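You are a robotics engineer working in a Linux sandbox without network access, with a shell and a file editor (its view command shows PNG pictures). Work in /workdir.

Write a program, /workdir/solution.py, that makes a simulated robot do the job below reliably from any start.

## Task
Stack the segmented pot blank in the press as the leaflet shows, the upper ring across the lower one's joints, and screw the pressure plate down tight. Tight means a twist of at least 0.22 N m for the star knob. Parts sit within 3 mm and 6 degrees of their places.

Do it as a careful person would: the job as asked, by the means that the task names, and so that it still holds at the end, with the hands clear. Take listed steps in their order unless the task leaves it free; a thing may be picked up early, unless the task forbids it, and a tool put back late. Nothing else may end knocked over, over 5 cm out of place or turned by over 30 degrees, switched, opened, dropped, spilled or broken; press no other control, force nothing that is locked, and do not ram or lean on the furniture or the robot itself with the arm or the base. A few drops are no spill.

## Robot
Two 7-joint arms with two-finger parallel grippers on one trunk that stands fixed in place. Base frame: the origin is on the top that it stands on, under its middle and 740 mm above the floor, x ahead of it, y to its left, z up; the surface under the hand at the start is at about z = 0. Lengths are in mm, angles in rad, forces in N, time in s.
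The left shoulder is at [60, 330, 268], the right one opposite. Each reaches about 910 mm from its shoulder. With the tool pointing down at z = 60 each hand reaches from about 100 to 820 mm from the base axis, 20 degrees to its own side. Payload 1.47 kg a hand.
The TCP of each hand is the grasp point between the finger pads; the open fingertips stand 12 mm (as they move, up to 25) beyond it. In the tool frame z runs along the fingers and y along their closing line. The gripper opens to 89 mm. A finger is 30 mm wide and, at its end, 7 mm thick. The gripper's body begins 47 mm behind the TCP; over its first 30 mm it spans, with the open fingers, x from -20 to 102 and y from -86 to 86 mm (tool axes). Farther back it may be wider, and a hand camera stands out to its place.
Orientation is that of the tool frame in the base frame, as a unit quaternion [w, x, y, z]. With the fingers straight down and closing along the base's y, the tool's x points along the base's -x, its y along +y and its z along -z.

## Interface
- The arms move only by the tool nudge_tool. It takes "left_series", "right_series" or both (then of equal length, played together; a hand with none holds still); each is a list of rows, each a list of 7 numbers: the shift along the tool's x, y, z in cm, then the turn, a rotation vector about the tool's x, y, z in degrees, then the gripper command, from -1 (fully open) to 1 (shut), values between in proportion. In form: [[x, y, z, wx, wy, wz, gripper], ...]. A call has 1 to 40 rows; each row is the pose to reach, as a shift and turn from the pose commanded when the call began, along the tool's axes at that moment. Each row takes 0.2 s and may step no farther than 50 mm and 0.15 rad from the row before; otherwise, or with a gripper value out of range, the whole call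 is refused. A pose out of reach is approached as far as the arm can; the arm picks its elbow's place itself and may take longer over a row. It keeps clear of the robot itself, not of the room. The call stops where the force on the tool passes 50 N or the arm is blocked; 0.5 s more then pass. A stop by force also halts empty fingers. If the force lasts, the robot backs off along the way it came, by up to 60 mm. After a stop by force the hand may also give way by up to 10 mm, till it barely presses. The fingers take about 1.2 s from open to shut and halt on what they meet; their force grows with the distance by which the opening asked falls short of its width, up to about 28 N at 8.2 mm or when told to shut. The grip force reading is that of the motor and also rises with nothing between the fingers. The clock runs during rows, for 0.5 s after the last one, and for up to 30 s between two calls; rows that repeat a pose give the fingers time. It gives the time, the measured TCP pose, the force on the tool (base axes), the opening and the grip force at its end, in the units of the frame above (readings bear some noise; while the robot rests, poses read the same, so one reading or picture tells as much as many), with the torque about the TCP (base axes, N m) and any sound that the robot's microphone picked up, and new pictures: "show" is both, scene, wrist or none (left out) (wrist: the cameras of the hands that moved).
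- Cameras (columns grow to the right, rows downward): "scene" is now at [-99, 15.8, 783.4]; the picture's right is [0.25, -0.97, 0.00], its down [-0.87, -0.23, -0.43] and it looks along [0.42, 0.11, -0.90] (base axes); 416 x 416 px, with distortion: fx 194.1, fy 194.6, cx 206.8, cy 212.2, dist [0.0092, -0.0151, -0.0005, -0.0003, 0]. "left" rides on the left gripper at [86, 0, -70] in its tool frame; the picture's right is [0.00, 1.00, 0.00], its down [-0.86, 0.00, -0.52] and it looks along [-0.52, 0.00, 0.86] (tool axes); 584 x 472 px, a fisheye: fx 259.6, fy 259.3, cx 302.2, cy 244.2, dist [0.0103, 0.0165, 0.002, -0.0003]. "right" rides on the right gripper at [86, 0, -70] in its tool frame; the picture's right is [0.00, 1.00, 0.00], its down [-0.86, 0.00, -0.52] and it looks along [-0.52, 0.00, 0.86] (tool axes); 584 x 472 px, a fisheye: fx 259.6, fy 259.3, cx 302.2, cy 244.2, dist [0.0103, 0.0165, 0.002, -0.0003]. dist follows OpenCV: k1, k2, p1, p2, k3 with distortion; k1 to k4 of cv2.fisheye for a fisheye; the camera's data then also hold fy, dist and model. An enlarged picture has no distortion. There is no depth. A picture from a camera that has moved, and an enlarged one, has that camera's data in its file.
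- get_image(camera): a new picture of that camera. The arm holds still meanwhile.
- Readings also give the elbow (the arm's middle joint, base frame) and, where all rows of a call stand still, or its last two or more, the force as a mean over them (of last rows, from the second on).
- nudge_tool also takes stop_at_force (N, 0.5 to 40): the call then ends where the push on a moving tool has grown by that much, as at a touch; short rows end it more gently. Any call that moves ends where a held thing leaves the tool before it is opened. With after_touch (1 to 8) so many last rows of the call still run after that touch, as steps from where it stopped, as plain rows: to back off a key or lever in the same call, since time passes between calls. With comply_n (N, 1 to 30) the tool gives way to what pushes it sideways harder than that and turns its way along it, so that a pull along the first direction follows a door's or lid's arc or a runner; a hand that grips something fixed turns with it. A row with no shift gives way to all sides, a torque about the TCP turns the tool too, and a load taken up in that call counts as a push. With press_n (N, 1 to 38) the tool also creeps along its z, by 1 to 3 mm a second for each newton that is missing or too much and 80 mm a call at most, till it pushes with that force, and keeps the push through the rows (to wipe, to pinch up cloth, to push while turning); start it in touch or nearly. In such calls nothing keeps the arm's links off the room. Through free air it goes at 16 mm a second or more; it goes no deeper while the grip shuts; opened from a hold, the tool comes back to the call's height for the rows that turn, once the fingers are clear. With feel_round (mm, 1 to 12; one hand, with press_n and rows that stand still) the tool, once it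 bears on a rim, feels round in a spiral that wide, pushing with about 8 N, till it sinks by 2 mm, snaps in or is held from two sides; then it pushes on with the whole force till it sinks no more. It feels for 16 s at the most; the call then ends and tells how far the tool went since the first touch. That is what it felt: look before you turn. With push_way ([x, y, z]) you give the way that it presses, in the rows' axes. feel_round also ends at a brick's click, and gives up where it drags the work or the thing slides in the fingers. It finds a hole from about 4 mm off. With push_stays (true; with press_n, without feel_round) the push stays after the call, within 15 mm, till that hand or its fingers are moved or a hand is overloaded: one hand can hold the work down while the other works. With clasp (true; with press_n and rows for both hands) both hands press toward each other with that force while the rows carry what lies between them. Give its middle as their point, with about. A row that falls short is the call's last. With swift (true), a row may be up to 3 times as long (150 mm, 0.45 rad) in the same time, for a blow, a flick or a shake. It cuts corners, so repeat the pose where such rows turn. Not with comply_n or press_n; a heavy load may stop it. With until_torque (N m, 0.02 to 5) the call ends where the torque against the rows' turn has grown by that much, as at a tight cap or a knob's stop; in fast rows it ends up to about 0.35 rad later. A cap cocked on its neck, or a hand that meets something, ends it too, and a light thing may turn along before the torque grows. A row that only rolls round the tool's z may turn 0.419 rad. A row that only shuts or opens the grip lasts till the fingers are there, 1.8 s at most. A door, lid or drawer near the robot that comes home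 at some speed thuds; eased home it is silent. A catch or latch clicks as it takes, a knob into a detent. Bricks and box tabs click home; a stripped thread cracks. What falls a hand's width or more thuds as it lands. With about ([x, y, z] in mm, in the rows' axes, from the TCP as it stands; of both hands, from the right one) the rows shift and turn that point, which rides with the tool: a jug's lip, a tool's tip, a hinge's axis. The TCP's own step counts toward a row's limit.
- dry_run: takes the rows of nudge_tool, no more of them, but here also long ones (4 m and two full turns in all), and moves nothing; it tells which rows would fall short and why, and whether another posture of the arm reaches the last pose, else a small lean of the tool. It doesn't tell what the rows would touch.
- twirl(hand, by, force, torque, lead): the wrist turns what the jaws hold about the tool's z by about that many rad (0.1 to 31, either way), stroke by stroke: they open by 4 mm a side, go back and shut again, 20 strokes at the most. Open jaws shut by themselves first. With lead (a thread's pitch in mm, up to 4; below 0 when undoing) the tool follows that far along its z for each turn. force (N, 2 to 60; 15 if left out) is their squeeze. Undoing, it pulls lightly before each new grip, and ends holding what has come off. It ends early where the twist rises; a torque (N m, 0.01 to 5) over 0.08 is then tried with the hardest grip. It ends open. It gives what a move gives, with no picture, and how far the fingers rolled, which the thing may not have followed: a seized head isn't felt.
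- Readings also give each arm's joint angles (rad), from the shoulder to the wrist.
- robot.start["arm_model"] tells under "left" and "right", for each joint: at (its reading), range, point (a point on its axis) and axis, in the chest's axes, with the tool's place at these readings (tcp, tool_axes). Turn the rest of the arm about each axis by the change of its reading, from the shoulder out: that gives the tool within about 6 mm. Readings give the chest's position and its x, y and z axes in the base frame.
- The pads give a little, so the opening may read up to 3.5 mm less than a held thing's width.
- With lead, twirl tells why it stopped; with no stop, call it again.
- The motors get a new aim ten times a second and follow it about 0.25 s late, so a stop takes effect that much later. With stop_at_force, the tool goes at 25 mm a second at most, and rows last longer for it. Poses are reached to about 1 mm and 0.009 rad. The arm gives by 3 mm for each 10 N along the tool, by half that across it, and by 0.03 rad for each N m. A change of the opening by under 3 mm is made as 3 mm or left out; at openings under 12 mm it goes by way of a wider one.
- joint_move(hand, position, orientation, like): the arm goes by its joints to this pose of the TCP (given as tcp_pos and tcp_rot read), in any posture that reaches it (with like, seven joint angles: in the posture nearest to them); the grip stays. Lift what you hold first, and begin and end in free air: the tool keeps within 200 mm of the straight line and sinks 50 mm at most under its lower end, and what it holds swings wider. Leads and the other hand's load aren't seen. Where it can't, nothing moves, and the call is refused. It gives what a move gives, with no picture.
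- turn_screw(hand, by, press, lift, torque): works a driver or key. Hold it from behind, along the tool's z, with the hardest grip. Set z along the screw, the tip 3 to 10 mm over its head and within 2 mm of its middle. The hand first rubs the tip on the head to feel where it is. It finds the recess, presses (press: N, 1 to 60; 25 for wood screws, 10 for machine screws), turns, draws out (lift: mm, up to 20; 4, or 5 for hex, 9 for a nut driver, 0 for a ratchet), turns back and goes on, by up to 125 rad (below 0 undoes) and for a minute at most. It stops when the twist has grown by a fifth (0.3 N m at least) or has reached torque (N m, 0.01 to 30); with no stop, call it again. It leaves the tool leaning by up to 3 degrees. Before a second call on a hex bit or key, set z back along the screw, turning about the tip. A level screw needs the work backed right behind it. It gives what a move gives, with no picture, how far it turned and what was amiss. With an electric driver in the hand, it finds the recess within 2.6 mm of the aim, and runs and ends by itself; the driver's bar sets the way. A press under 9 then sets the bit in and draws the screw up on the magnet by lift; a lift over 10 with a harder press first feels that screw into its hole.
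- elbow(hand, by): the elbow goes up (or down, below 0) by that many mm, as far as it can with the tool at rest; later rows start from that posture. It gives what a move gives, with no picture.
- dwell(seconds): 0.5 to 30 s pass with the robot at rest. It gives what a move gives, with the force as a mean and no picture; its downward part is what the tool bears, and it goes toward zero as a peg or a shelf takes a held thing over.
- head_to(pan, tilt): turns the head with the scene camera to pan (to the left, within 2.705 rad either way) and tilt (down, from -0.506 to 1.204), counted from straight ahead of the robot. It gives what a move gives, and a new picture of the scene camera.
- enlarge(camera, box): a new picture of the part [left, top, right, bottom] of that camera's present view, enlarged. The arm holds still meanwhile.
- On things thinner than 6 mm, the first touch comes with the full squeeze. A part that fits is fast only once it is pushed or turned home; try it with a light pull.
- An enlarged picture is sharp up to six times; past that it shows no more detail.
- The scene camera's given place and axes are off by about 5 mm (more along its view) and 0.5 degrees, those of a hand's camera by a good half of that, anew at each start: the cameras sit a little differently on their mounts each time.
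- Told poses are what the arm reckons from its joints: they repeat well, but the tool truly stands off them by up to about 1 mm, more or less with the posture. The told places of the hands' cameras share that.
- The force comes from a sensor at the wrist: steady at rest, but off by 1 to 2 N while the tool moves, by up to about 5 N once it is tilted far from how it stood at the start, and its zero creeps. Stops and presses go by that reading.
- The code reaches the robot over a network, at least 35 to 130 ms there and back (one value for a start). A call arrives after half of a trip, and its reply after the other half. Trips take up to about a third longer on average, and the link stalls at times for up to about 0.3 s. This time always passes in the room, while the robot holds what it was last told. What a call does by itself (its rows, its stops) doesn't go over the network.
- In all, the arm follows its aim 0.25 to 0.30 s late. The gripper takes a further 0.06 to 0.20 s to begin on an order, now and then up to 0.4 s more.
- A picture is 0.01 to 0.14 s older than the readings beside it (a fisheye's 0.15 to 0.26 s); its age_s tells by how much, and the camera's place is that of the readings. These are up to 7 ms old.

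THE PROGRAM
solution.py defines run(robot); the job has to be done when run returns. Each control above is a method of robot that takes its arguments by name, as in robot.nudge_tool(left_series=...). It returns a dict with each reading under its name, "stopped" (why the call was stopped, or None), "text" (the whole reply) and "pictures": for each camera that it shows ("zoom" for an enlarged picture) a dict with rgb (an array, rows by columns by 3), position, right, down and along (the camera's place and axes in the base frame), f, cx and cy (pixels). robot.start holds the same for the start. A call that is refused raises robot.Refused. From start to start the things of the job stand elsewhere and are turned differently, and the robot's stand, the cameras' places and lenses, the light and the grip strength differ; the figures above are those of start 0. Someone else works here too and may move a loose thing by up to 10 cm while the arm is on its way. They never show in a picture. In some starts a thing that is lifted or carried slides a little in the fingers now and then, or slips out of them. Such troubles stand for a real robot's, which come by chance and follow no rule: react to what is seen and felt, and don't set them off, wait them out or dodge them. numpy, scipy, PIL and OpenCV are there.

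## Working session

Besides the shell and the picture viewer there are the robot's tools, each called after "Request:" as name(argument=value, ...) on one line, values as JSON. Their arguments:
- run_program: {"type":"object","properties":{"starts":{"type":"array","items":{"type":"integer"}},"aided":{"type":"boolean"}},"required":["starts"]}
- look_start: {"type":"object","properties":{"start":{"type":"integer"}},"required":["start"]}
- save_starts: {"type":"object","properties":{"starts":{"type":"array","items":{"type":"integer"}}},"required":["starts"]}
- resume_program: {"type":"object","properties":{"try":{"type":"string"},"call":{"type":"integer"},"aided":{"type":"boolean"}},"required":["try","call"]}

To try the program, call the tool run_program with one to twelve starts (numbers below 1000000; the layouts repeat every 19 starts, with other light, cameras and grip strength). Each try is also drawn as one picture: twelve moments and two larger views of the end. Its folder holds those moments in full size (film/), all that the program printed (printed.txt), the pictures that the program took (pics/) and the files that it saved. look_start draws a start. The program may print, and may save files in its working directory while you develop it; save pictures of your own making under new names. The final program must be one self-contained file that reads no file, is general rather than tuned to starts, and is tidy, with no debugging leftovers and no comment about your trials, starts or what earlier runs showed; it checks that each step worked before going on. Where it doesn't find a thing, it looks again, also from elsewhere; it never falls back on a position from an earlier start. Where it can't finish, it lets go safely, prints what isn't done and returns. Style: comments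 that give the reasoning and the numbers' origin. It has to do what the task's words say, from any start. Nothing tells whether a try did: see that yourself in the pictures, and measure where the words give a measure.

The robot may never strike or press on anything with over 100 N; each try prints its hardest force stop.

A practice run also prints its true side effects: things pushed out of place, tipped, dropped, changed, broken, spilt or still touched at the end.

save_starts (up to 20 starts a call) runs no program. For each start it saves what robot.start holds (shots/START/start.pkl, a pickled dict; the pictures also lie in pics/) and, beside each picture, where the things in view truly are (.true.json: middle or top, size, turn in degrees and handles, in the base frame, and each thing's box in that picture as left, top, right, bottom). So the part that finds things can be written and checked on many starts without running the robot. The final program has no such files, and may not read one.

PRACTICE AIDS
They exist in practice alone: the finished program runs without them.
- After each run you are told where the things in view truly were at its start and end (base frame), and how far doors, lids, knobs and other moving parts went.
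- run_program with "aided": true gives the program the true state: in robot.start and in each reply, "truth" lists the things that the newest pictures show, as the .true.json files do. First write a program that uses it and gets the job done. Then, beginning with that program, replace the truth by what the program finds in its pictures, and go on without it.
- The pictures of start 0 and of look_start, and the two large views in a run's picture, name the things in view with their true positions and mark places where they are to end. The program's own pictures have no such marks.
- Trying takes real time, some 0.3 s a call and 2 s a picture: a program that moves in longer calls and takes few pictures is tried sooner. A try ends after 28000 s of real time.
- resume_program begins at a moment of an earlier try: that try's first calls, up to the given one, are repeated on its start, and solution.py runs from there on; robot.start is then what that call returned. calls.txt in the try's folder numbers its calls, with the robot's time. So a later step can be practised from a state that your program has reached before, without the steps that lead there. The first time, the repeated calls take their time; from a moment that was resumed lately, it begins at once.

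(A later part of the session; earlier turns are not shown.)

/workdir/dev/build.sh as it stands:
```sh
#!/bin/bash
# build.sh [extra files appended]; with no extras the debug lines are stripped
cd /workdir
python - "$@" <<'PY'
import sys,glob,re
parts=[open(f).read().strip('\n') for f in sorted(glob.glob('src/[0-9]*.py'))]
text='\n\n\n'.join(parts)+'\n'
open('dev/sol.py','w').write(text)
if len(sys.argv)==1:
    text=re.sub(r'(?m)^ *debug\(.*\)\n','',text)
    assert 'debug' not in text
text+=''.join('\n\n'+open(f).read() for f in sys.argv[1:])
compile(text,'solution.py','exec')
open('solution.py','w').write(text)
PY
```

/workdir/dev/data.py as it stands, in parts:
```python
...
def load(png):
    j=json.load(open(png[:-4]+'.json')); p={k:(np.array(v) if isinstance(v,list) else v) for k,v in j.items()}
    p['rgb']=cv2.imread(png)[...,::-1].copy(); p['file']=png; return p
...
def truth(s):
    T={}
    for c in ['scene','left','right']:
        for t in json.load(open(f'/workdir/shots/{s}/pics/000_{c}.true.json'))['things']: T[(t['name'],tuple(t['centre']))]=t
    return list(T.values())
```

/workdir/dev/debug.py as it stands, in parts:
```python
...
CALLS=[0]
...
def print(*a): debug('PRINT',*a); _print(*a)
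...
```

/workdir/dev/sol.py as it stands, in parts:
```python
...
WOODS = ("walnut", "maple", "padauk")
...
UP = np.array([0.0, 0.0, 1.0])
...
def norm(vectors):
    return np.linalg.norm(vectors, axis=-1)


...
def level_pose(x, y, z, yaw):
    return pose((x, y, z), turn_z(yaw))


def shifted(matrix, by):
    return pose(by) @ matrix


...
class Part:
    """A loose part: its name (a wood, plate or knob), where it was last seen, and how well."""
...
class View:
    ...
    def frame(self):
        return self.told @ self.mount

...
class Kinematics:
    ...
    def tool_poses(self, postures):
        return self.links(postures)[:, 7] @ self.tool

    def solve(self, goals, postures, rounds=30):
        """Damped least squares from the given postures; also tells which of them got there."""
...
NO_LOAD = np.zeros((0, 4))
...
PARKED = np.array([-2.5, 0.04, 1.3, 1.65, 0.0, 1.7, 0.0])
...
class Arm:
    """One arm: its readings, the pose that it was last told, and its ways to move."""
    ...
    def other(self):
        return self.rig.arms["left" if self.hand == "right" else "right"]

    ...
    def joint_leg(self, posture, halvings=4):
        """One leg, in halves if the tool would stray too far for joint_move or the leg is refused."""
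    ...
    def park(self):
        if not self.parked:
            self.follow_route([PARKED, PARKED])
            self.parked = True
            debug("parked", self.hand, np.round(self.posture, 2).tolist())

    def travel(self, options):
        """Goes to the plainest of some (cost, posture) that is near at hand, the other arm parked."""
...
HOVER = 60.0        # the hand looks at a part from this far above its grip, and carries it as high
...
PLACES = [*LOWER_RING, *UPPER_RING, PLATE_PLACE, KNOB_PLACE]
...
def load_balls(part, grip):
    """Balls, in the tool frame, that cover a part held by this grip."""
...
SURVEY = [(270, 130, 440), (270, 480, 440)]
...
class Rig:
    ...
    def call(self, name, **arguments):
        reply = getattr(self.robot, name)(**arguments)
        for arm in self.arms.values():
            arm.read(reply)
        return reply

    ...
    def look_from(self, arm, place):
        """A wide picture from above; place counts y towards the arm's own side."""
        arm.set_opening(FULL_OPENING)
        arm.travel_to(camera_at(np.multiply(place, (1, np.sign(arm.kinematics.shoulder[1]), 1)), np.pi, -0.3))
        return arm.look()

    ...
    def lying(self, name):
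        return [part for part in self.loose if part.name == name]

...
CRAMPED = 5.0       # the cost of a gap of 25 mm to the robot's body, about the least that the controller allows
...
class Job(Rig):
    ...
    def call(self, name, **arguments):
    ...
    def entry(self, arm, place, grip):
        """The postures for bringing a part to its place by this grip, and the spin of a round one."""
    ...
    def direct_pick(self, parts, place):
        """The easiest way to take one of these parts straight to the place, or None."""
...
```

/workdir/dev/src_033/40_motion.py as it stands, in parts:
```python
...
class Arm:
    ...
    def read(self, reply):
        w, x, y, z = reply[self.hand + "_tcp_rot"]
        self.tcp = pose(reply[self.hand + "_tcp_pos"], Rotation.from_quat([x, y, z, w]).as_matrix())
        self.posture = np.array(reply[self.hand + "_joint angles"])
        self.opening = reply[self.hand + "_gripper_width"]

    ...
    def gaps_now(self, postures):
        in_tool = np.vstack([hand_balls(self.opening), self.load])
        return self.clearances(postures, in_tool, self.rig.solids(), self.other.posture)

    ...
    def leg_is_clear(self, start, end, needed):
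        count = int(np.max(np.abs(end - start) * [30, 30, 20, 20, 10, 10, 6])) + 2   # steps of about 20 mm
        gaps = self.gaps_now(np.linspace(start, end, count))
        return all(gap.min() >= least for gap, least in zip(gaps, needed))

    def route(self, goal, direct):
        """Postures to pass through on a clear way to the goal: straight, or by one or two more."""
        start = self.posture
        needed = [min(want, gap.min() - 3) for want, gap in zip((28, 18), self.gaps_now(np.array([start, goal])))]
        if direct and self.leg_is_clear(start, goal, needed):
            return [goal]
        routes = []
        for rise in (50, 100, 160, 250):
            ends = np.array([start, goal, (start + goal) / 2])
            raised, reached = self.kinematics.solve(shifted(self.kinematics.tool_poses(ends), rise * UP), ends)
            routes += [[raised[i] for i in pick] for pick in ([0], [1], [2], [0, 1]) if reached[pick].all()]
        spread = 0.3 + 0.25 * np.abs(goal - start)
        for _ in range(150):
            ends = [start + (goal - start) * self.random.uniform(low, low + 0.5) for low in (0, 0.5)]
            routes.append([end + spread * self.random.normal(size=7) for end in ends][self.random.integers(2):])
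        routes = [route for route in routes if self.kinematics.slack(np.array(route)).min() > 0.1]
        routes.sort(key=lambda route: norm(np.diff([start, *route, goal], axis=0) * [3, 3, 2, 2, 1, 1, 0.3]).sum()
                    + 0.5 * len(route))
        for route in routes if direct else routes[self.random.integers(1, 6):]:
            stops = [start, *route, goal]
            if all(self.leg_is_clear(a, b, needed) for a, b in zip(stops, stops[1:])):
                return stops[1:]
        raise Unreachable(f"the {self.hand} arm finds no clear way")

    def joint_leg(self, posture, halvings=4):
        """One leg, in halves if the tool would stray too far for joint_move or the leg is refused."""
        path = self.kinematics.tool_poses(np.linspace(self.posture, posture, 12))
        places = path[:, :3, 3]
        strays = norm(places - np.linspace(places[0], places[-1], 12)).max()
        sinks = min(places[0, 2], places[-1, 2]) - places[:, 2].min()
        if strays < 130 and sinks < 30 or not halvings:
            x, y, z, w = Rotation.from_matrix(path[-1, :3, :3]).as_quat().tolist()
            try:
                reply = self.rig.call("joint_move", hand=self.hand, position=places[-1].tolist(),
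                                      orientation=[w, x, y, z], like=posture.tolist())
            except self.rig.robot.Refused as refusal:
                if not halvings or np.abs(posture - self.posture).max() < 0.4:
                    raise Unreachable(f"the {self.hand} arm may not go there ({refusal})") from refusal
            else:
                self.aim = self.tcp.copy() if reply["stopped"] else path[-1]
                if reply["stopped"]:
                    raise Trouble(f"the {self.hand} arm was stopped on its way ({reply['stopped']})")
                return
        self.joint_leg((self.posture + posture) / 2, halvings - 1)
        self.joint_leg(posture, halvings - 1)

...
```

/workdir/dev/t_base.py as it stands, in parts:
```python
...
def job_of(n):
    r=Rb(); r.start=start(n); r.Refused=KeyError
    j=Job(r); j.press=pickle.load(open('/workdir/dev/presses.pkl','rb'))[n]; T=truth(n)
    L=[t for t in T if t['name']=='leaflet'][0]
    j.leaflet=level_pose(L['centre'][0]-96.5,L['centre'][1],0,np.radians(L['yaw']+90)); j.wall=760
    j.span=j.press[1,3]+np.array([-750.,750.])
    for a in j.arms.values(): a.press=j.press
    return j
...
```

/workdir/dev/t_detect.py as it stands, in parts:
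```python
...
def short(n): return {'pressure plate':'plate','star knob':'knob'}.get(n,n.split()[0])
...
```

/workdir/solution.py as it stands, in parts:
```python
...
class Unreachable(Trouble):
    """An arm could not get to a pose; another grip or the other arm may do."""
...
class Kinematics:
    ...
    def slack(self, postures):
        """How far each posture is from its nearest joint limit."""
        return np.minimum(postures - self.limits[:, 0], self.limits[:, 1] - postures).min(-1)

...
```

View /workdir/dev/m.png

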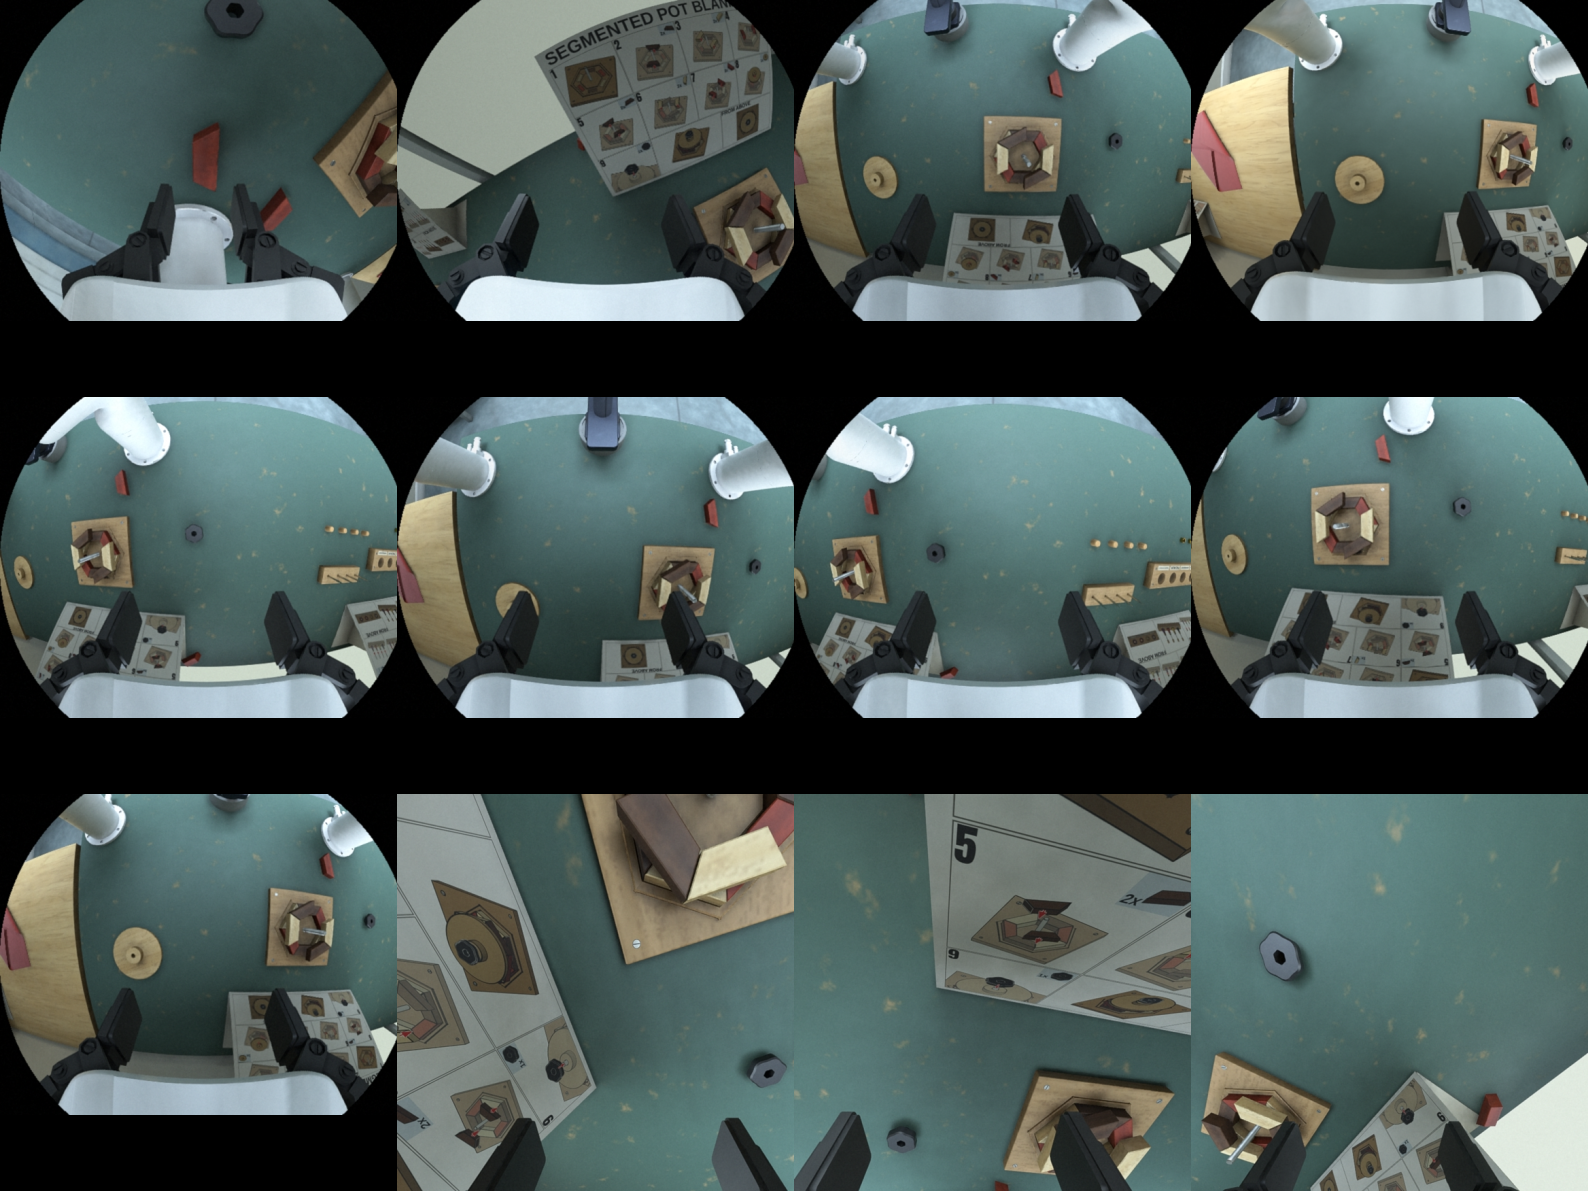

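```bash
cd /workdir/dev; cat > t_carry.py <<'E'
from t_base import *
def setq(a,q): a.posture=np.array(q); a.tcp=a.kinematics.tool_poses(a.posture[None])[0]; a.aim=a.tcp.copy()
def sim(n):
    j=job_of(n); j.span=j.press[1,3]+np.array([-560.,560.]); out=[]
    for t in truth(n):
        if t['name'].split()[0] in WOODS+('pressure','star') and t['name'].split()[-1] in('segment','plate','knob'): j.loose.append(Part(short(t['name']),level_pose(*t['centre'][:2],0,np.radians(t['yaw']))))
    log=[]
    def leg(self,posture,halvings=4): log.append((self.posture.copy(),np.array(posture))); setq(self,posture)
    Arm.joint_leg=leg
    for a in j.arms.values(): setq(a,PARKED); a.parked=True
    j.arms['left'].parked=False
    for place in PLACES:
        parts=j.lying(place.name)
        if not parts: continue
        pick=j.direct_pick(parts,place)
        if pick and pick.cost<CRAMPED:
            a=pick.arm; a.opening=pick.opening
            try:
                a.travel(pick.postures)
                tool=pick.part.frame@pick.grip.frame
                q=a.kinematics.solve(tool,a.posture[None])[0]; setq(a,a.kinematics.solve(shifted(tool,HOVER*UP),q)[0][0])
                j.loose.remove(pick.part); a.load=load_balls(pick.part,pick.grip.frame); a.opening=pick.grip.width; j.held=pick
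                del log[:]; t0=time.time(); a.travel(j.entry(a,place,pick.grip)[0])
                Q=np.vstack([np.linspace(s,e,15) for s,e in log]); P=a.kinematics.tool_poses(Q)
                out.append((n,place.title,a.hand,len(log),P[:,2,3].max(),P[:,0,3].max(),norm(np.diff(P[:,:3,3],axis=0)).sum(),norm(P[0,:3,3]-P[-1,:3,3]),np.degrees(np.arccos(-P[:,2,2].max())),norm(Q[0]-Q[-1]),time.time()-t0,(Q[-1]-Q[0]).round(1)))
            except Unreachable as e: print(n,place.title,e)
            a.load=NO_LOAD; j.held=None
            part=pick.part
        else: part=parts[0]
        if part in j.loose: j.loose.remove(part)
        part.frame=j.press@place.frame; j.placed[place]=part
    return out
if __name__=='__main__':
    k=int(sys.argv[1]); pickle.dump(sum([sim(n) for n in range(k,19,2)],[]),open(f'/tmp/carry{k}.pkl','wb'))
E
cat > t_carry2.py <<'E'
import pickle,numpy as np,sys
np.set_printoptions(precision=1,suppress=True,linewidth=170)
O=pickle.load(open('/tmp/carry0.pkl','rb'))+pickle.load(open('/tmp/carry1.pkl','rb'))
v=np.array([o[3:11] for o in O]); print(len(O),'legs zmax xmax path direct tilt dq cpu; pct 25 50 75 90 97 100'); print(np.percentile(v,[25,50,75,90,97,100],axis=0)); print('mean',v.mean(0))
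for o in sorted(O,key=lambda o:-o[4])[:int(sys.argv[1])]: print(o[0],o[1].replace('segment of the ',''),o[2],np.array(o[3:10]),o[11])
E
time (python t_carry.py 0 & python t_carry.py 1; wait); python t_carry2.py 14; python - <<'E'
import sys; sys.path.insert(0,'/workdir/dev')
from t_base import *
print(job_of(3).arms['left'].kinematics.limits)
E
```

```text
256 legs zmax xmax path direct tilt dq cpu; pct 25 50 75 90 97 100
[[  1.  113.9 350.  223.3 207.2   0.1   1.3   0. ]
 [  1.  135.6 409.9 311.8 284.5  16.    1.9   0. ]
 [  2.  194.5 448.1 454.7 359.9  16.    2.6   0.1]
 [  2.  231.8 480.2 553.5 452.6  16.2   3.1   0.1]
 [  2.  302.8 547.7 716.4 497.3  37.8   4.1   0.1]
 [  2.  393.3 576.2 917.  558.7  59.5   5.8   0.2]]
mean [  1.4 162.  399.1 344.6 286.9  11.3   2.    0. ]
0 first maple lower ring left [  2.  393.3 565.8 880.  362.5  51.4   3.2] [-1.1  0.   0.2 -0.2 -0.3  0.7 -2.9]
1 first maple lower ring left [  2.  366.  473.9 834.6 395.9  30.1   1. ] [-0.9 -0.2  0.   0.3 -0.1 -0.  -0.2]
7 second maple lower ring left [  2.  362.4 525.2 765.4 495.4  16.1   1.4] [ 1.2 -0.5  0.   0.6  0.  -0.1  0.1]
18 second padauk lower ring left [  2.  336.7 504.8 695.8 461.6  16.    1.6] [ 0.9 -0.3 -0.   0.5  0.4 -0.2  1. ]
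13 second maple lower ring left [  2.  328.9 473.4 673.7 282.5  28.5   1.8] [ 0.6  0.4 -0.  -0.5  0.5  0.3  1.5]
4 first maple lower ring left [  2.  319.8 449.9 681.6 385.5  16.    1.1] [-0.9 -0.3 -0.   0.4  0.1 -0.1  0.3]
10 first maple upper ring left [  2.  309.5 383.4 601.  426.4   0.    2. ] [-0.6 -1.1  0.   1.5  0.  -0.4 -0.4]
6 first maple upper ring left [  2.  303.9 431.1 500.6 317.7   0.    3.7] [-0.3 -1.   0.   1.2  0.  -0.3 -3.3]
2 first walnut lower ring right [  2.  302.1 567.1 665.7 305.8  33.    2. ] [ 0.6 -0.7  0.   1.1 -0.4 -0.5 -1.2]
3 first padauk upper ring left [  2.  299.9 458.9 768.7 181.   59.5   3.4] [ 0.1 -0.3  0.5  0.1 -2.8  1.7  0.8]
2 second maple upper ring right [  2.  294.4 509.  688.9 197.2  57.5   4.2] [-1.6 -0.   0.7 -0.  -2.7  1.6 -2.1]
1 second maple upper ring right [  2.  290.5 352.4 501.4 344.3   0.2   1.5] [-0.6 -0.7  0.   0.8  0.  -0.1 -0.9]
8 second maple upper ring right [  2.  279.9 350.  403.8 230.    0.1   3.4] [-0.4 -0.3 -0.   0.3  0.   0.   3.3]
9 first maple lower ring right [  2.  277.  393.1 498.3 344.4  16.    2. ] [-0.2  0.8 -0.  -1.3 -0.2  0.3 -1.2]
[[-3.05  3.05]
 [-2.02  2.06]
 [-3.05  3.05]
 [-0.05  3.16]
 [-3.05  3.05]
 [-1.66  3.11]
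 [-3.05  3.05]]
real	1m17.493s
user	2m23.185s
sys	0m0.603s
```

```bash
cd /workdir; cat > dev/speed.py <<'E'
def run(robot):
    job=Job(robot); a=job.arms['left']; a.other.park(); job.look_from(a,SURVEY[0])
    for j,dq in [(0,.05),(0,-.1),(0,.2),(0,-.3),(0,.45),(0,-.3),(6,.3),(6,-.6),(6,1.2),(6,-2.0)]:
        q=a.posture.copy(); q[j]+=dq*(1 if j==0 or a.posture[6]<0.5 or True else -1)
        if abs(q[6])>2.9: q[6]-=2*dq
        t0=job.call('dwell',seconds=.5)['t']; p0=a.tcp[:3,3].copy(); a.joint_leg(q,0)
        print(j,dq,round(CALLS[0]-t0,2),round(norm(a.tcp[:3,3]-p0)))
E
dev/build.sh dev/debug.py dev/speed.py
```

```text
(no output)
```

Request:
run_program(starts=[3])

```text
start 3: the program ran to its end; ended at 34 s after 25 calls; force stops 0; side effects: none; picture: runs/034_start3/film.png
truly, at the start (base frame, mm): walnut segment middle [146.0, 537.0, 11.0], turned -54.0 degrees; walnut segment middle [169.0, -235.0, 11.0], turned 35.0 degrees; maple segment middle [464.0, 286.0, 11.0], turned 75.0 degrees; maple segment middle [301.0, 16.0, 11.0], turned -48.0 degrees; padauk segment middle [127.0, 120.0, 11.0], turned -177.0 degrees; padauk segment middle [405.0, 618.0, 11.0], turned -155.0 degrees; walnut segment middle [191.0, -69.0, 11.0], turned -19.0 degrees; walnut segment middle [383.0, -24.0, 11.0], turned 45.0 degrees; maple segment middle [425.0, 404.0, 11.0], turned 78.0 degrees; maple segment middle [181.0, 55.0, 11.0], turned -144.0 degrees; padauk segment middle [181.0, 393.0, 11.0], turned 35.0 degrees; padauk segment middle [169.0, 267.0, 11.0], turned -168.0 degrees; pressure plate middle [418.0, -227.0, 16.0], turned -70.0 degrees; star knob middle [303.0, 455.0, 12.0], turned -53.0 degrees; leaflet middle [621.0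, 212.0, 133.0], turned -92.0 degrees
truly, at the end (base frame, mm): walnut segment middle [146.0, 537.0, 11.0], turned -54.0 degrees; walnut segment middle [169.0, -235.0, 11.0], turned 35.0 degrees; maple segment middle [464.0, 286.0, 11.0], turned 75.0 degrees; maple segment middle [301.0, 16.0, 11.0], turned -48.0 degrees; padauk segment middle [127.0, 120.0, 11.0], turned -177.0 degrees; padauk segment middle [405.0, 618.0, 11.0], turned -155.0 degrees; walnut segment middle [191.0, -69.0, 11.0], turned -19.0 degrees; walnut segment middle [383.0, -24.0, 11.0], turned 45.0 degrees; maple segment middle [425.0, 404.0, 11.0], turned 78.0 degrees; maple segment middle [181.0, 55.0, 11.0], turned -144.0 degrees; padauk segment middle [181.0, 393.0, 11.0], turned 35.0 degrees; padauk segment middle [169.0, 267.0, 11.0], turned -168.0 degrees; pressure plate middle [418.0, -227.0, 16.0], turned -70.0 degrees; star knob middle [303.0, 455.0, 12.0], turned -53.0 degrees; leaflet middle [621.0, 212.0, 133.0], turned -92.0 degrees
0 0.05 0.9 17
0 -0.1 1.0 34
0 0.2 1.1 67
0 -0.3 1.9 99
0 0.45 1.3 153
0 -0.3 1.1 99
6 0.3 1.3 1
6 -0.6 1.4 1
6 1.2 2.2 1
6 -2.0 3.0 1
```

```bash
cd /workdir; python - <<'E'
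import sys; sys.path.insert(0,'dev')
from ed import *
t=open('src/40_motion.py').read()
a=t.index('    def route(self, goal, direct):'); b=t.index('    def joint_leg(')
t=t[:a]+'''    def detours(self, start, goal):
        """One or two postures to pass through: above the joints' arc or the tool's straight line, or at random."""
        between = np.linspace(start, goal, 5)
        arc = self.kinematics.tool_poses(between)
        line = arc.copy()
        line[:, :3, 3] = np.linspace(arc[0, :3, 3], arc[-1, :3, 3], 5)
        for tools, rise in product((arc, line), (10, 30, 60, 100, 160, 250)):
            raised, reached = self.kinematics.solve(shifted(tools, rise * UP), between)
            yield from (raised[pick] for pick in ([0], [1], [2], [3], [4], [0, 4], [1, 3]) if reached[pick].all())
        spread = 0.3 + 0.25 * np.abs(goal - start)
        for _ in range(150):
            shares = self.random.uniform((0, 0.5), (0.5, 1))[self.random.integers(2):, None]
            yield start + shares * (goal - start) + spread * self.random.normal(size=(len(shares), 7))

    def route(self, goal, direct):
        """Postures to pass through on a clear way to the goal: straight, or by the least detour."""
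        start = self.posture
        needed = [min(want, gap.min() - 3) for want, gap in zip((28, 18), self.gaps_now(np.array([start, goal])))]
        if direct and self.leg_is_clear(start, goal, needed):
            return [goal]

        def effort(stops):
            # A load is carried low, so that it can't fall far: 100 mm weigh as a radian of the elbow.
            height = self.kinematics.tool_poses(stops)[:, 2, 3].max() if len(self.load) else 0.0
            return norm(np.diff(stops, axis=0) * [3, 3, 2, 2, 1, 1, 0.3]).sum() + 0.5 * len(stops) + 0.02 * height

        routes = [np.vstack([start, by, goal]) for by in self.detours(start, goal)
                  if self.kinematics.slack(by).min() > 0.1]
        for stops in sorted(routes, key=effort)[0 if direct else self.random.integers(1, 20):]:
            if all(self.leg_is_clear(a, b, needed) for a, b in zip(stops, stops[1:])):
                return stops[1:]
        raise Unreachable(f"the {self.hand} arm finds no clear way")

'''+t[b:]
open('src/40_motion.py','w').write(t)
E
dev/build.sh dev/debug.py; cp dev/final_033.py solution.py; cd dev; time (python t_carry.py 0 & python t_carry.py 1; wait); python t_carry2.py 14
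```

```text
256 legs zmax xmax path direct tilt dq cpu; pct 25 50 75 90 97 100
[[  1.  112.8 350.  221.1 207.2   0.1   1.3   0. ]
 [  1.  133.8 406.7 305.1 284.5  16.    1.9   0. ]
 [  2.  185.  445.  413.1 359.9  16.    2.6   0.1]
 [  2.  198.  477.8 533.  452.6  16.    3.1   0.4]
 [  3.  219.1 532.5 647.9 497.3  33.2   4.1   0.5]
 [  3.  294.4 576.2 917.  558.7  57.5   5.8   0.6]]
mean [  1.4 147.5 396.5 326.7 286.9  10.6   2.    0.1]
2 second maple upper ring right [  2.  294.4 509.  688.9 197.2  57.5   4.2] [-1.6 -0.   0.7 -0.  -2.7  1.6 -2.1]
7 pressure plate right [  2.  262.4 546.4 561.7 396.6   0.    2.5] [ 0.7  0.1 -0.  -0.5  0.   0.4 -2.3]
18 first maple upper ring right [  2.  258.8 576.2 574.7 387.    0.    1.6] [ 0.6  0.3  0.  -0.6 -0.   0.3 -1.3]
6 first walnut upper ring left [  2.  252.4 432.7 537.2 419.9  13.3   5.8] [ 0.7 -0.3 -1.6  0.1  0.7 -0.   5.4]
2 second walnut upper ring right [  2.  251.6 444.4 685.3 114.2  56.8   3.4] [-0.4 -0.5  0.7  0.3 -2.7  1.8  0.4]
3 first padauk upper ring left [  2.  238.3 445.6 720.  181.   54.2   3.4] [ 0.1 -0.3  0.5  0.1 -2.8  1.7  0.8]
16 pressure plate left [  1.  221.9 450.4 519.8 468.7   0.    3. ] [-0.6 -1.4  0.   1.5  0.  -0.2 -2.1]
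9 second padauk upper ring left [  2.  219.3 551.1 712.9 338.2  46.3   3.6] [-0.1  0.4  0.8 -0.4 -2.7  1.5 -1.5]
12 second padauk upper ring right [  2.  219.  432.7 462.8 394.8   3.    1.8] [-0.  -0.1 -0.9 -0.1  0.2  0.1 -1.5]
8 pressure plate left [  1.  214.7 390.8 498.8 449.5   0.    2.8] [-0.6 -1.3  0.   1.7  0.  -0.3 -1.8]
0 pressure plate left [  1.  214.2 409.8 529.1 481.7   0.    2.7] [-0.7 -1.3  0.   1.3  0.  -0.1 -1.8]
7 second maple lower ring left [  3.  214.  509.7 613.1 495.4  16.    1.4] [ 1.2 -0.5  0.   0.6  0.  -0.1  0.1]
9 pressure plate left [  1.  211.5 395.4 541.1 493.2   0.    2.9] [-0.8 -1.2 -0.   1.3 -0.  -0.  -2.2]
18 second padauk upper ring right [  3.  210.9 435.2 377.5 281.3  16.    3.1] [ 0.1  0.4 -0.6 -0.9  0.5  1.   2.6]
real	1m35.623s
user	2m57.617s
sys	0m1.267s
```

```bash
cd /workdir && cat dev/build.sh && wc -l src/*.py && diff -r src dev/src_033 | head -150
```

```text
#!/bin/bash
# build.sh [extra files appended]; with no extras the debug lines are stripped
cd /workdir
python - "$@" <<'PY'
import sys,glob,re
parts=[open(f).read().strip('\n') for f in sorted(glob.glob('src/[0-9]*.py'))]
text='\n\n\n'.join(parts)+'\n'
open('dev/sol.py','w').write(text)
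if len(sys.argv)==1:
    text=re.sub(r'(?m)^ *debug\(.*\)\n','',text)
    assert 'debug' not in text
text+=''.join('\n\n'+open(f).read() for f in sys.argv[1:])
compile(text,'solution.py','exec')
open('solution.py','w').write(text)
PY
   172 src/10_geometry.py
   123 src/15_shapes.py
   451 src/20_vision.py
   134 src/30_arm.py
   261 src/40_motion.py
   187 src/50_plan.py
   204 src/60_bench.py
   491 src/70_job.py
  2023 total
diff -r src/40_motion.py dev/src_033/40_motion.py
104,117d103
<     def detours(self, start, goal):
<         """One or two postures to pass through: above the joints' arc or the tool's straight line, or at random."""
<         between = np.linspace(start, goal, 5)
<         arc = self.kinematics.tool_poses(between)
<         line = arc.copy()
<         line[:, :3, 3] = np.linspace(arc[0, :3, 3], arc[-1, :3, 3], 5)
<         for tools, rise in product((arc, line), (10, 30, 60, 100, 160, 250)):
<             raised, reached = self.kinematics.solve(shifted(tools, rise * UP), between)
<             yield from (raised[pick] for pick in ([0], [1], [2], [3], [4], [0, 4], [1, 3]) if reached[pick].all())
<         spread = 0.3 + 0.25 * np.abs(goal - start)
<         for _ in range(150):
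<             shares = self.random.uniform((0, 0.5), (0.5, 1))[self.random.integers(2):, None]
<             yield start + shares * (goal - start) + spread * self.random.normal(size=(len(shares), 7))
< 
119c105
<         """Postures to pass through on a clear way to the goal: straight, or by the least detour."""
---
>         """Postures to pass through on a clear way to the goal: straight, or by one or two more."""
124,132c110,123
< 
<         def effort(stops):
<             # A load is carried low, so that it can't fall far: 100 mm weigh as a radian of the elbow.
<             height = self.kinematics.tool_poses(stops)[:, 2, 3].max() if len(self.load) else 0.0
<             return norm(np.diff(stops, axis=0) * [3, 3, 2, 2, 1, 1, 0.3]).sum() + 0.5 * len(stops) + 0.02 * height
< 
<         routes = [np.vstack([start, by, goal]) for by in self.detours(start, goal)
<                   if self.kinematics.slack(by).min() > 0.1]
<         for stops in sorted(routes, key=effort)[0 if direct else self.random.integers(1, 20):]:
---
>         routes = []
>         for rise in (50, 100, 160, 250):
>             ends = np.array([start, goal, (start + goal) / 2])
>             raised, reached = self.kinematics.solve(shifted(self.kinematics.tool_poses(ends), rise * UP), ends)
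>             routes += [[raised[i] for i in pick] for pick in ([0], [1], [2], [0, 1]) if reached[pick].all()]
>         spread = 0.3 + 0.25 * np.abs(goal - start)
>         for _ in range(150):
>             ends = [start + (goal - start) * self.random.uniform(low, low + 0.5) for low in (0, 0.5)]
>             routes.append([end + spread * self.random.normal(size=7) for end in ends][self.random.integers(2):])
>         routes = [route for route in routes if self.kinematics.slack(np.array(route)).min() > 0.1]
>         routes.sort(key=lambda route: norm(np.diff([start, *route, goal], axis=0) * [3, 3, 2, 2, 1, 1, 0.3]).sum()
>                     + 0.5 * len(route))
>         for route in routes if direct else routes[self.random.integers(1, 6):]:
>             stops = [start, *route, goal]
```

```bash
cd /workdir && dev/build.sh && awk 'length>120{print FILENAME": "FNR}' solution.py; python -m pyflakes solution.py 2>&1 | head; cp solution.py dev/final_035.py; rm -rf dev/src_035; cp -r src dev/src_035; sed -n 1,330p solution.py
```

```text
python3.13: No module named pyflakes
"""Stacks the segmented pot blank in the press and screws the pressure plate down.

Lengths are in mm, angles in rad, forces in N, all in the base frame unless said otherwise.
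"""
from contextlib import suppress
from functools import cached_property
from itertools import product, zip_longest

import cv2
import numpy as np
from scipy.ndimage import gaussian_filter, map_coordinates
from scipy.spatial.transform import Rotation

# ------------------------------------------------------------------------------------------------
# The kit, as measured in close pictures from several sides
# ------------------------------------------------------------------------------------------------
SEG_LENGTH, SEG_WIDTH, SEG_HEIGHT = 71.0, 24.0, 22.0
RING_RADIUS = 50.0                      # from the rod to a segment's middle, and to a label's
LABEL_SIZE = (14.0, 36.0)
BOARD_HALF, BOARD_TOP = 95.0, 18.0
FENCE_HEIGHT = 4.0                      # the sloped walls of the channel that takes the lower ring
ROD_RADIUS, ROD_TOP, ROD_PITCH = 5.0, 108.0, 1.5
PLATE_RADIUS, PLATE_THICK, HUB_RADIUS, HUB_TOP, PLATE_BORE = 66.0, 12.0, 20.0, 32.0, 5.4
KNOB_HEIGHT, KNOB_WIDTH, BOSS_RADIUS, BOSS_HEIGHT = 24.0, 44.0, 11.0, 12.0
LEAFLET_HALF, LEAFLET_DEPTH, LEAFLET_TOP, LEAFLET_LEAN = 210.0, 193.0, 265.0, 0.47

# The leaflet: pairs go in this order on their labels, then in the same order on top, where each
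# wood lies 30 degrees anticlockwise (from above) of its lower self, across a joint.
WOODS = ("walnut", "maple", "padauk")
UPPER_TURN = np.radians(30)

HANDS = ("left", "right")
UP = np.array([0.0, 0.0, 1.0])


class Trouble(Exception):
    """A step went wrong; it may be tried again."""


class Slipped(Trouble):
    def __init__(self, pick):
        super().__init__(f"the {pick.part.name} slipped out of the fingers")
        self.pick = pick


class Unreachable(Trouble):
    """An arm could not get to a pose; another grip or the other arm may do."""


# ------------------------------------------------------------------------------------------------
# Geometry
# ------------------------------------------------------------------------------------------------
def turn(vector):
    return Rotation.from_rotvec(vector).as_matrix()


def turn_z(angle):
    return turn([0.0, 0.0, angle])


def turn_between(a, b):
    """The rotation vector that takes the axes a to the axes b, given along a."""
    return Rotation.from_matrix(a.T @ b).as_rotvec()


def wrap(angle, period=2 * np.pi):
    return (angle + period / 2) % period - period / 2


def heading(angle):
    return np.array([np.cos(angle), np.sin(angle), 0.0])


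def azimuth(vector):
    return np.arctan2(vector[1], vector[0])


def norm(vectors):
    return np.linalg.norm(vectors, axis=-1)


def unit(vectors):
    return vectors / (norm(vectors)[..., None] + 1e-12)


def pose(place=(0.0, 0.0, 0.0), axes=np.eye(3)):
    matrix = np.eye(4)
    matrix[:3, :3], matrix[:3, 3] = axes, place
    return matrix


def poses(moves):
    """Many poses, from rows of a shift and a rotation vector."""
    matrices = np.tile(np.eye(4), (len(moves), 1, 1))
    matrices[:, :3, :3], matrices[:, :3, 3] = turn(moves[:, 3:]), moves[:, :3]
    return matrices


def level_pose(x, y, z, yaw):
    return pose((x, y, z), turn_z(yaw))


def shifted(matrix, by):
    return pose(by) @ matrix


def inverse(matrix):
    return np.linalg.inv(matrix)


def turned_about(point, vector, matrix):
    return pose(point, turn(vector)) @ shifted(matrix, -point)


def apply(matrix, points):
    return np.asarray(points, float) @ matrix[:3, :3].T + matrix[:3, 3]


def apply_each(matrices, points):
    return points @ np.swapaxes(matrices[:, :3, :3], 1, 2) + matrices[:, None, :3, 3]


def tool_axes(camera_side, lean=0.0):
    """Fingers down, the camera towards that azimuth, the body leaning to the camera's side."""
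    return turn_z(camera_side) @ np.diag([1.0, -1.0, -1.0]) @ turn([0.0, -lean, 0.0])


def rectangle(x0, x1, y0, y1):
    return np.array([[x0, y0], [x1, y0], [x1, y1], [x0, y1]], float)


def circle(radius, corners=36):
    angles = np.arange(corners) * 2 * np.pi / corners
    return np.c_[radius * np.cos(angles), radius * np.sin(angles)]


def at_height(outline, z):
    return np.c_[outline, np.full(len(outline), z)]


class Prism:
    """A convex, anticlockwise outline drawn out from one height to another, set at a pose."""

    def __init__(self, outline, bottom, top, frame=np.eye(4)):
        self.outline, self.bottom, self.top, self.frame = outline, bottom, top, frame
        sides = np.roll(outline, -1, axis=0) - outline
        normals = unit(np.c_[sides[:, 1], -sides[:, 0]])
        self.normals = np.vstack([at_height(normals, 0.0), UP, -UP])
        self.offsets = np.r_[(normals * outline).sum(1), top, -bottom]

    def moved(self, frame):
        return Prism(self.outline, self.bottom, self.top, frame @ self.frame)

    def corners(self):
        return apply(self.frame, np.vstack([at_height(self.outline, z) for z in (self.bottom, self.top)]))

    def distance(self, points):
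        """Distance from the nearest face's plane: exact over a face, too small past an edge."""
        return (apply(inverse(self.frame), points) @ self.normals.T - self.offsets).max(-1)

    def hides(self, eye, points, shrink):
        """Whether the lines of sight from the eye to the points pass through the shrunk prism."""
        back = inverse(self.frame)
        eye, points = apply(back, eye), apply(back, points)
        rates = (points - eye) @ self.normals.T
        rates[np.abs(rates) < 1e-9] = 1e-9
        crossings = (self.offsets - shrink - self.normals @ eye) / rates
        enter = np.where(rates < 0, crossings, 0.0).max(1)
        leave = np.where(rates > 0, crossings, 1.0).min(1)
        return np.maximum(enter, 0.0) < np.minimum(leave, 1.0)


# ------------------------------------------------------------------------------------------------
# The shapes of the things
# ------------------------------------------------------------------------------------------------
BEVEL = 0.8     # the wood's edges are eased: its outline shows this far from the top and the bottom


def straight_edges(outline, z, spacing):
    """Rows of a point and a direction along the outline's sides, sparing the corners."""
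    corners = at_height(outline, z)
    rows = []
    for a, b in zip(corners, np.roll(corners, -1, axis=0)):
        length = norm(b - a)
        steps = np.linspace(2.5, length - 2.5, int(length / spacing) + 1)
        rows.append(np.c_[a + steps[:, None] * unit(b - a), np.tile(unit(b - a), (len(steps), 1))])
    return np.vstack(rows)


def round_edges(outline, z):
    return np.c_[at_height(outline, z), at_height(unit(np.roll(outline, -1, 0) - np.roll(outline, 1, 0)), 0.0)]


def six_lobes(radius, swing, corners):
    return circle(1.0, corners) * (radius + swing * np.cos(np.arange(corners) * 12 * np.pi / corners))[:, None]


class Shape:
    """A thing in its own frame: its bulk, its clear edges, and the turn after which it repeats."""

    def __init__(self, solids, edges, period, rests=(np.eye(4),)):
        self.solids, self.edges, self.period, self.rests = solids, np.vstack(edges), period, rests
        self.middle = UP * solids[-1].top / 2

    def at(self, frame):
        return [solid.moved(frame) for solid in self.solids]


# A segment lies along its x with the long side towards -y. One that fell may rest on a side.
SHORT_HALF = SEG_LENGTH / 2 - SEG_WIDTH * np.tan(np.pi / 6)
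TRAPEZOID = np.array([[-SEG_LENGTH / 2, -SEG_WIDTH / 2], [SEG_LENGTH / 2, -SEG_WIDTH / 2],
                      [SHORT_HALF, SEG_WIDTH / 2], [-SHORT_HALF, SEG_WIDTH / 2]])
SEGMENT = Shape(
    [Prism(TRAPEZOID, 0, SEG_HEIGHT)],
    [straight_edges(TRAPEZOID, z, 2.5) for z in (BEVEL, SEG_HEIGHT - BEVEL)], 2 * np.pi,
    [np.eye(4)] + [pose((0, side * SEG_HEIGHT / 2, SEG_WIDTH / 2), turn([side * np.pi / 2, 0, 0])) for side in (1, -1)])

PLATE = Shape(
    [Prism(circle(PLATE_RADIUS), 0, PLATE_THICK), Prism(circle(HUB_RADIUS, 24), PLATE_THICK, HUB_TOP)],
    [round_edges(circle(PLATE_RADIUS, 72), z) for z in (BEVEL, PLATE_THICK - BEVEL)]
    + [round_edges(circle(HUB_RADIUS, 36), HUB_TOP - BEVEL), round_edges(circle(PLATE_BORE, 18), HUB_TOP)], 0.01)

# The knob is a star with a chamfer of 2 mm, on a round boss. Its dark bore is its clearest mark.
KNOB = Shape(
    [Prism(circle(23, 6), BOSS_HEIGHT, KNOB_HEIGHT - 2), Prism(circle(BOSS_RADIUS, 12), 0, BOSS_HEIGHT),
     Prism(circle(21, 6), KNOB_HEIGHT - 2, KNOB_HEIGHT)],
    [round_edges(six_lobes(21.9, 1.15, 48), z) for z in (BOSS_HEIGHT, KNOB_HEIGHT - 2)]
    + [round_edges(six_lobes(5.8, 0.3, 24), KNOB_HEIGHT)]
    + [round_edges(circle(radius, 24), 0) for radius in (5.5, BOSS_RADIUS)], np.pi / 3)

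# The press's frame lies on the bench under the rod, with x towards a walnut label.
BOARD_OUTLINE = rectangle(-BOARD_HALF, BOARD_HALF, -BOARD_HALF, BOARD_HALF)
LABEL_EDGES = straight_edges(rectangle(-0.5, 0.5, -0.5, 0.5) * LABEL_SIZE + [RING_RADIUS, 0], BOARD_TOP, 6)
PRESS = Shape(
    [Prism(BOARD_OUTLINE, 0, BOARD_TOP), Prism(circle(ROD_RADIUS, 12), BOARD_TOP, ROD_TOP)],
    [straight_edges(BOARD_OUTLINE * (1 - 0.4 / BOARD_HALF), BOARD_TOP - 1.2, 6),
     round_edges(circle(ROD_RADIUS - 1, 16), ROD_TOP)]
    + [LABEL_EDGES @ np.kron(np.eye(2), turn_z(i * np.pi / 3).T) for i in range(6)], np.pi / 2)

# The leaflet is a tent of card; its frame lies at the middle of the front foot, with x to the back.
SIDEWAYS = pose(axes=np.array([[0, 0, 1], [1, 0, 0], [0, 1, 0]]))       # draws an outline in y and z out along x
LEAFLET = Prism(np.array([[-LEAFLET_DEPTH, 0], [0, 0], [-LEAFLET_TOP * np.tan(LEAFLET_LEAN), LEAFLET_TOP],
                          [-LEAFLET_DEPTH, LEAFLET_TOP]]), -LEAFLET_HALF, LEAFLET_HALF,
                pose(axes=turn_z(np.pi / 2)) @ SIDEWAYS)


def shape_of(name):
    return {"plate": PLATE, "knob": KNOB}.get(name, SEGMENT)


class Part:
    """A loose part: its name (a wood, plate or knob), where it was last seen, and how well."""

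    def __init__(self, name, frame, doubt=0.0, studied=False):
        self.name, self.frame, self.doubt, self.shape = name, frame, doubt, shape_of(name)
        self.studied = studied      # whether close pictures from several sides tell how it lies
        self.failed = set()         # the ways to take it that came to nothing where it now lies

    @property
    def middle(self):
        return apply(self.frame, self.shape.middle)

    @property
    def stray(self):
        """Whether it lies on or against something, aslant or the wrong way up."""
        return self.studied and (self.frame[2, 2] < 0.99 or self.frame[2, 3] > 5)

    @property
    def overturned(self):
        return self.frame[2, 2] < -0.5

    @property
    def flat(self):
        return self.shape is not SEGMENT or self.frame[2, 2] > abs(self.frame[2, 1])

    @property
    def up(self):
        """The way that its uppermost face looks; for a knob on its rim, the way that its top does."""
        axis = self.frame[:3, 2 if self.flat else 1]
        return axis * np.sign(axis[2] + 0.5)

    def levelled(self):
        righting = unit(np.cross(self.up, UP)) * np.arccos(min(self.up[2], 1.0))
        return Part(self.name, turned_about(self.middle, righting, self.frame))

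    def solids(self):
        return self.shape.at(self.frame)

    def heights(self):
        return np.concatenate([solid.corners()[:, 2] for solid in self.solids()])

    def overlaps(self, other):
        """Whether the two would lie in each other, so that they are one thing seen twice."""
        reach = max(PLATE_RADIUS if part.shape is PLATE else SEG_WIDTH for part in (self, other))
        return norm(self.middle - other.middle) < reach - 2


# ------------------------------------------------------------------------------------------------
# Seeing
# ------------------------------------------------------------------------------------------------
# A colour is told by three logs of ratios to the green bench's, which takes out the camera's cast
# and the light: red over green, blue over green, and green alone. Shade moves the last one most,
# so it counts less.
COLOURS = {"walnut": (0.41, -0.04, -0.2), "maple": (0.32, -0.16, 0.7), "padauk": (0.87, -0.06, -0.25),
           "plate": (0.38, -0.26, 0.4), "knob": (0.19, 0.1, -0.4)}
BENCH_COLOUR, PAPER_COLOUR, BOARD_COLOUR = (0.0, 0.0, 0.0), (0.2, 0.05, 0.7), (0.4, -0.2, 0.3)
SHADE = np.array([0.04, -0.1, -0.8])        # a side face is that much darker and, having no sheen, warmer than a top
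LOOKS_LIKE = {"plate": ("plate", "maple", "board")}     # when it lies aslant, no colour tells it from these
COLOUR_WEIGHTS = np.array([1.0, 1.0, 0.3])
LEVEL_SPREADS = (5, 5, 1e-3, 1e-5, 1e-5, 0.1)       # for fit_edges: a thing that lies flat at a known height
SEARCH_STEPS = np.array([1.2, 1.2, 1.2, 0.035, 0.035, 0.035])
FIELD_OF_VIEW = 1.0         # the fisheye's picture fades out this far off its axis


def project(lens, frame, points):
    """Pixels of points for a camera at this frame, by the lens data that come with a picture."""
    local = (np.asarray(points, float) - frame[:3, 3]) @ frame[:3, :3]
    flat = local[..., :2]
    if lens.get("model") == "fisheye":
        off_axis = norm(flat) + 1e-9
        angle = np.arctan2(off_axis, local[..., 2])
        flat = flat * (angle * np.polyval([*lens["dist"][::-1], 1], angle ** 2) / off_axis)[..., None]
    else:
        flat = flat / np.maximum(local[..., 2:], 1.0)
    return flat * [lens["f"], lens.get("fy", lens["f"])] + [lens["cx"], lens["cy"]]


def hand_solids(tcp, opening):
    """What of the hand stands in its camera's view, with 1.5 mm to spare."""
    tip = tip_length(opening) + 1.5
```

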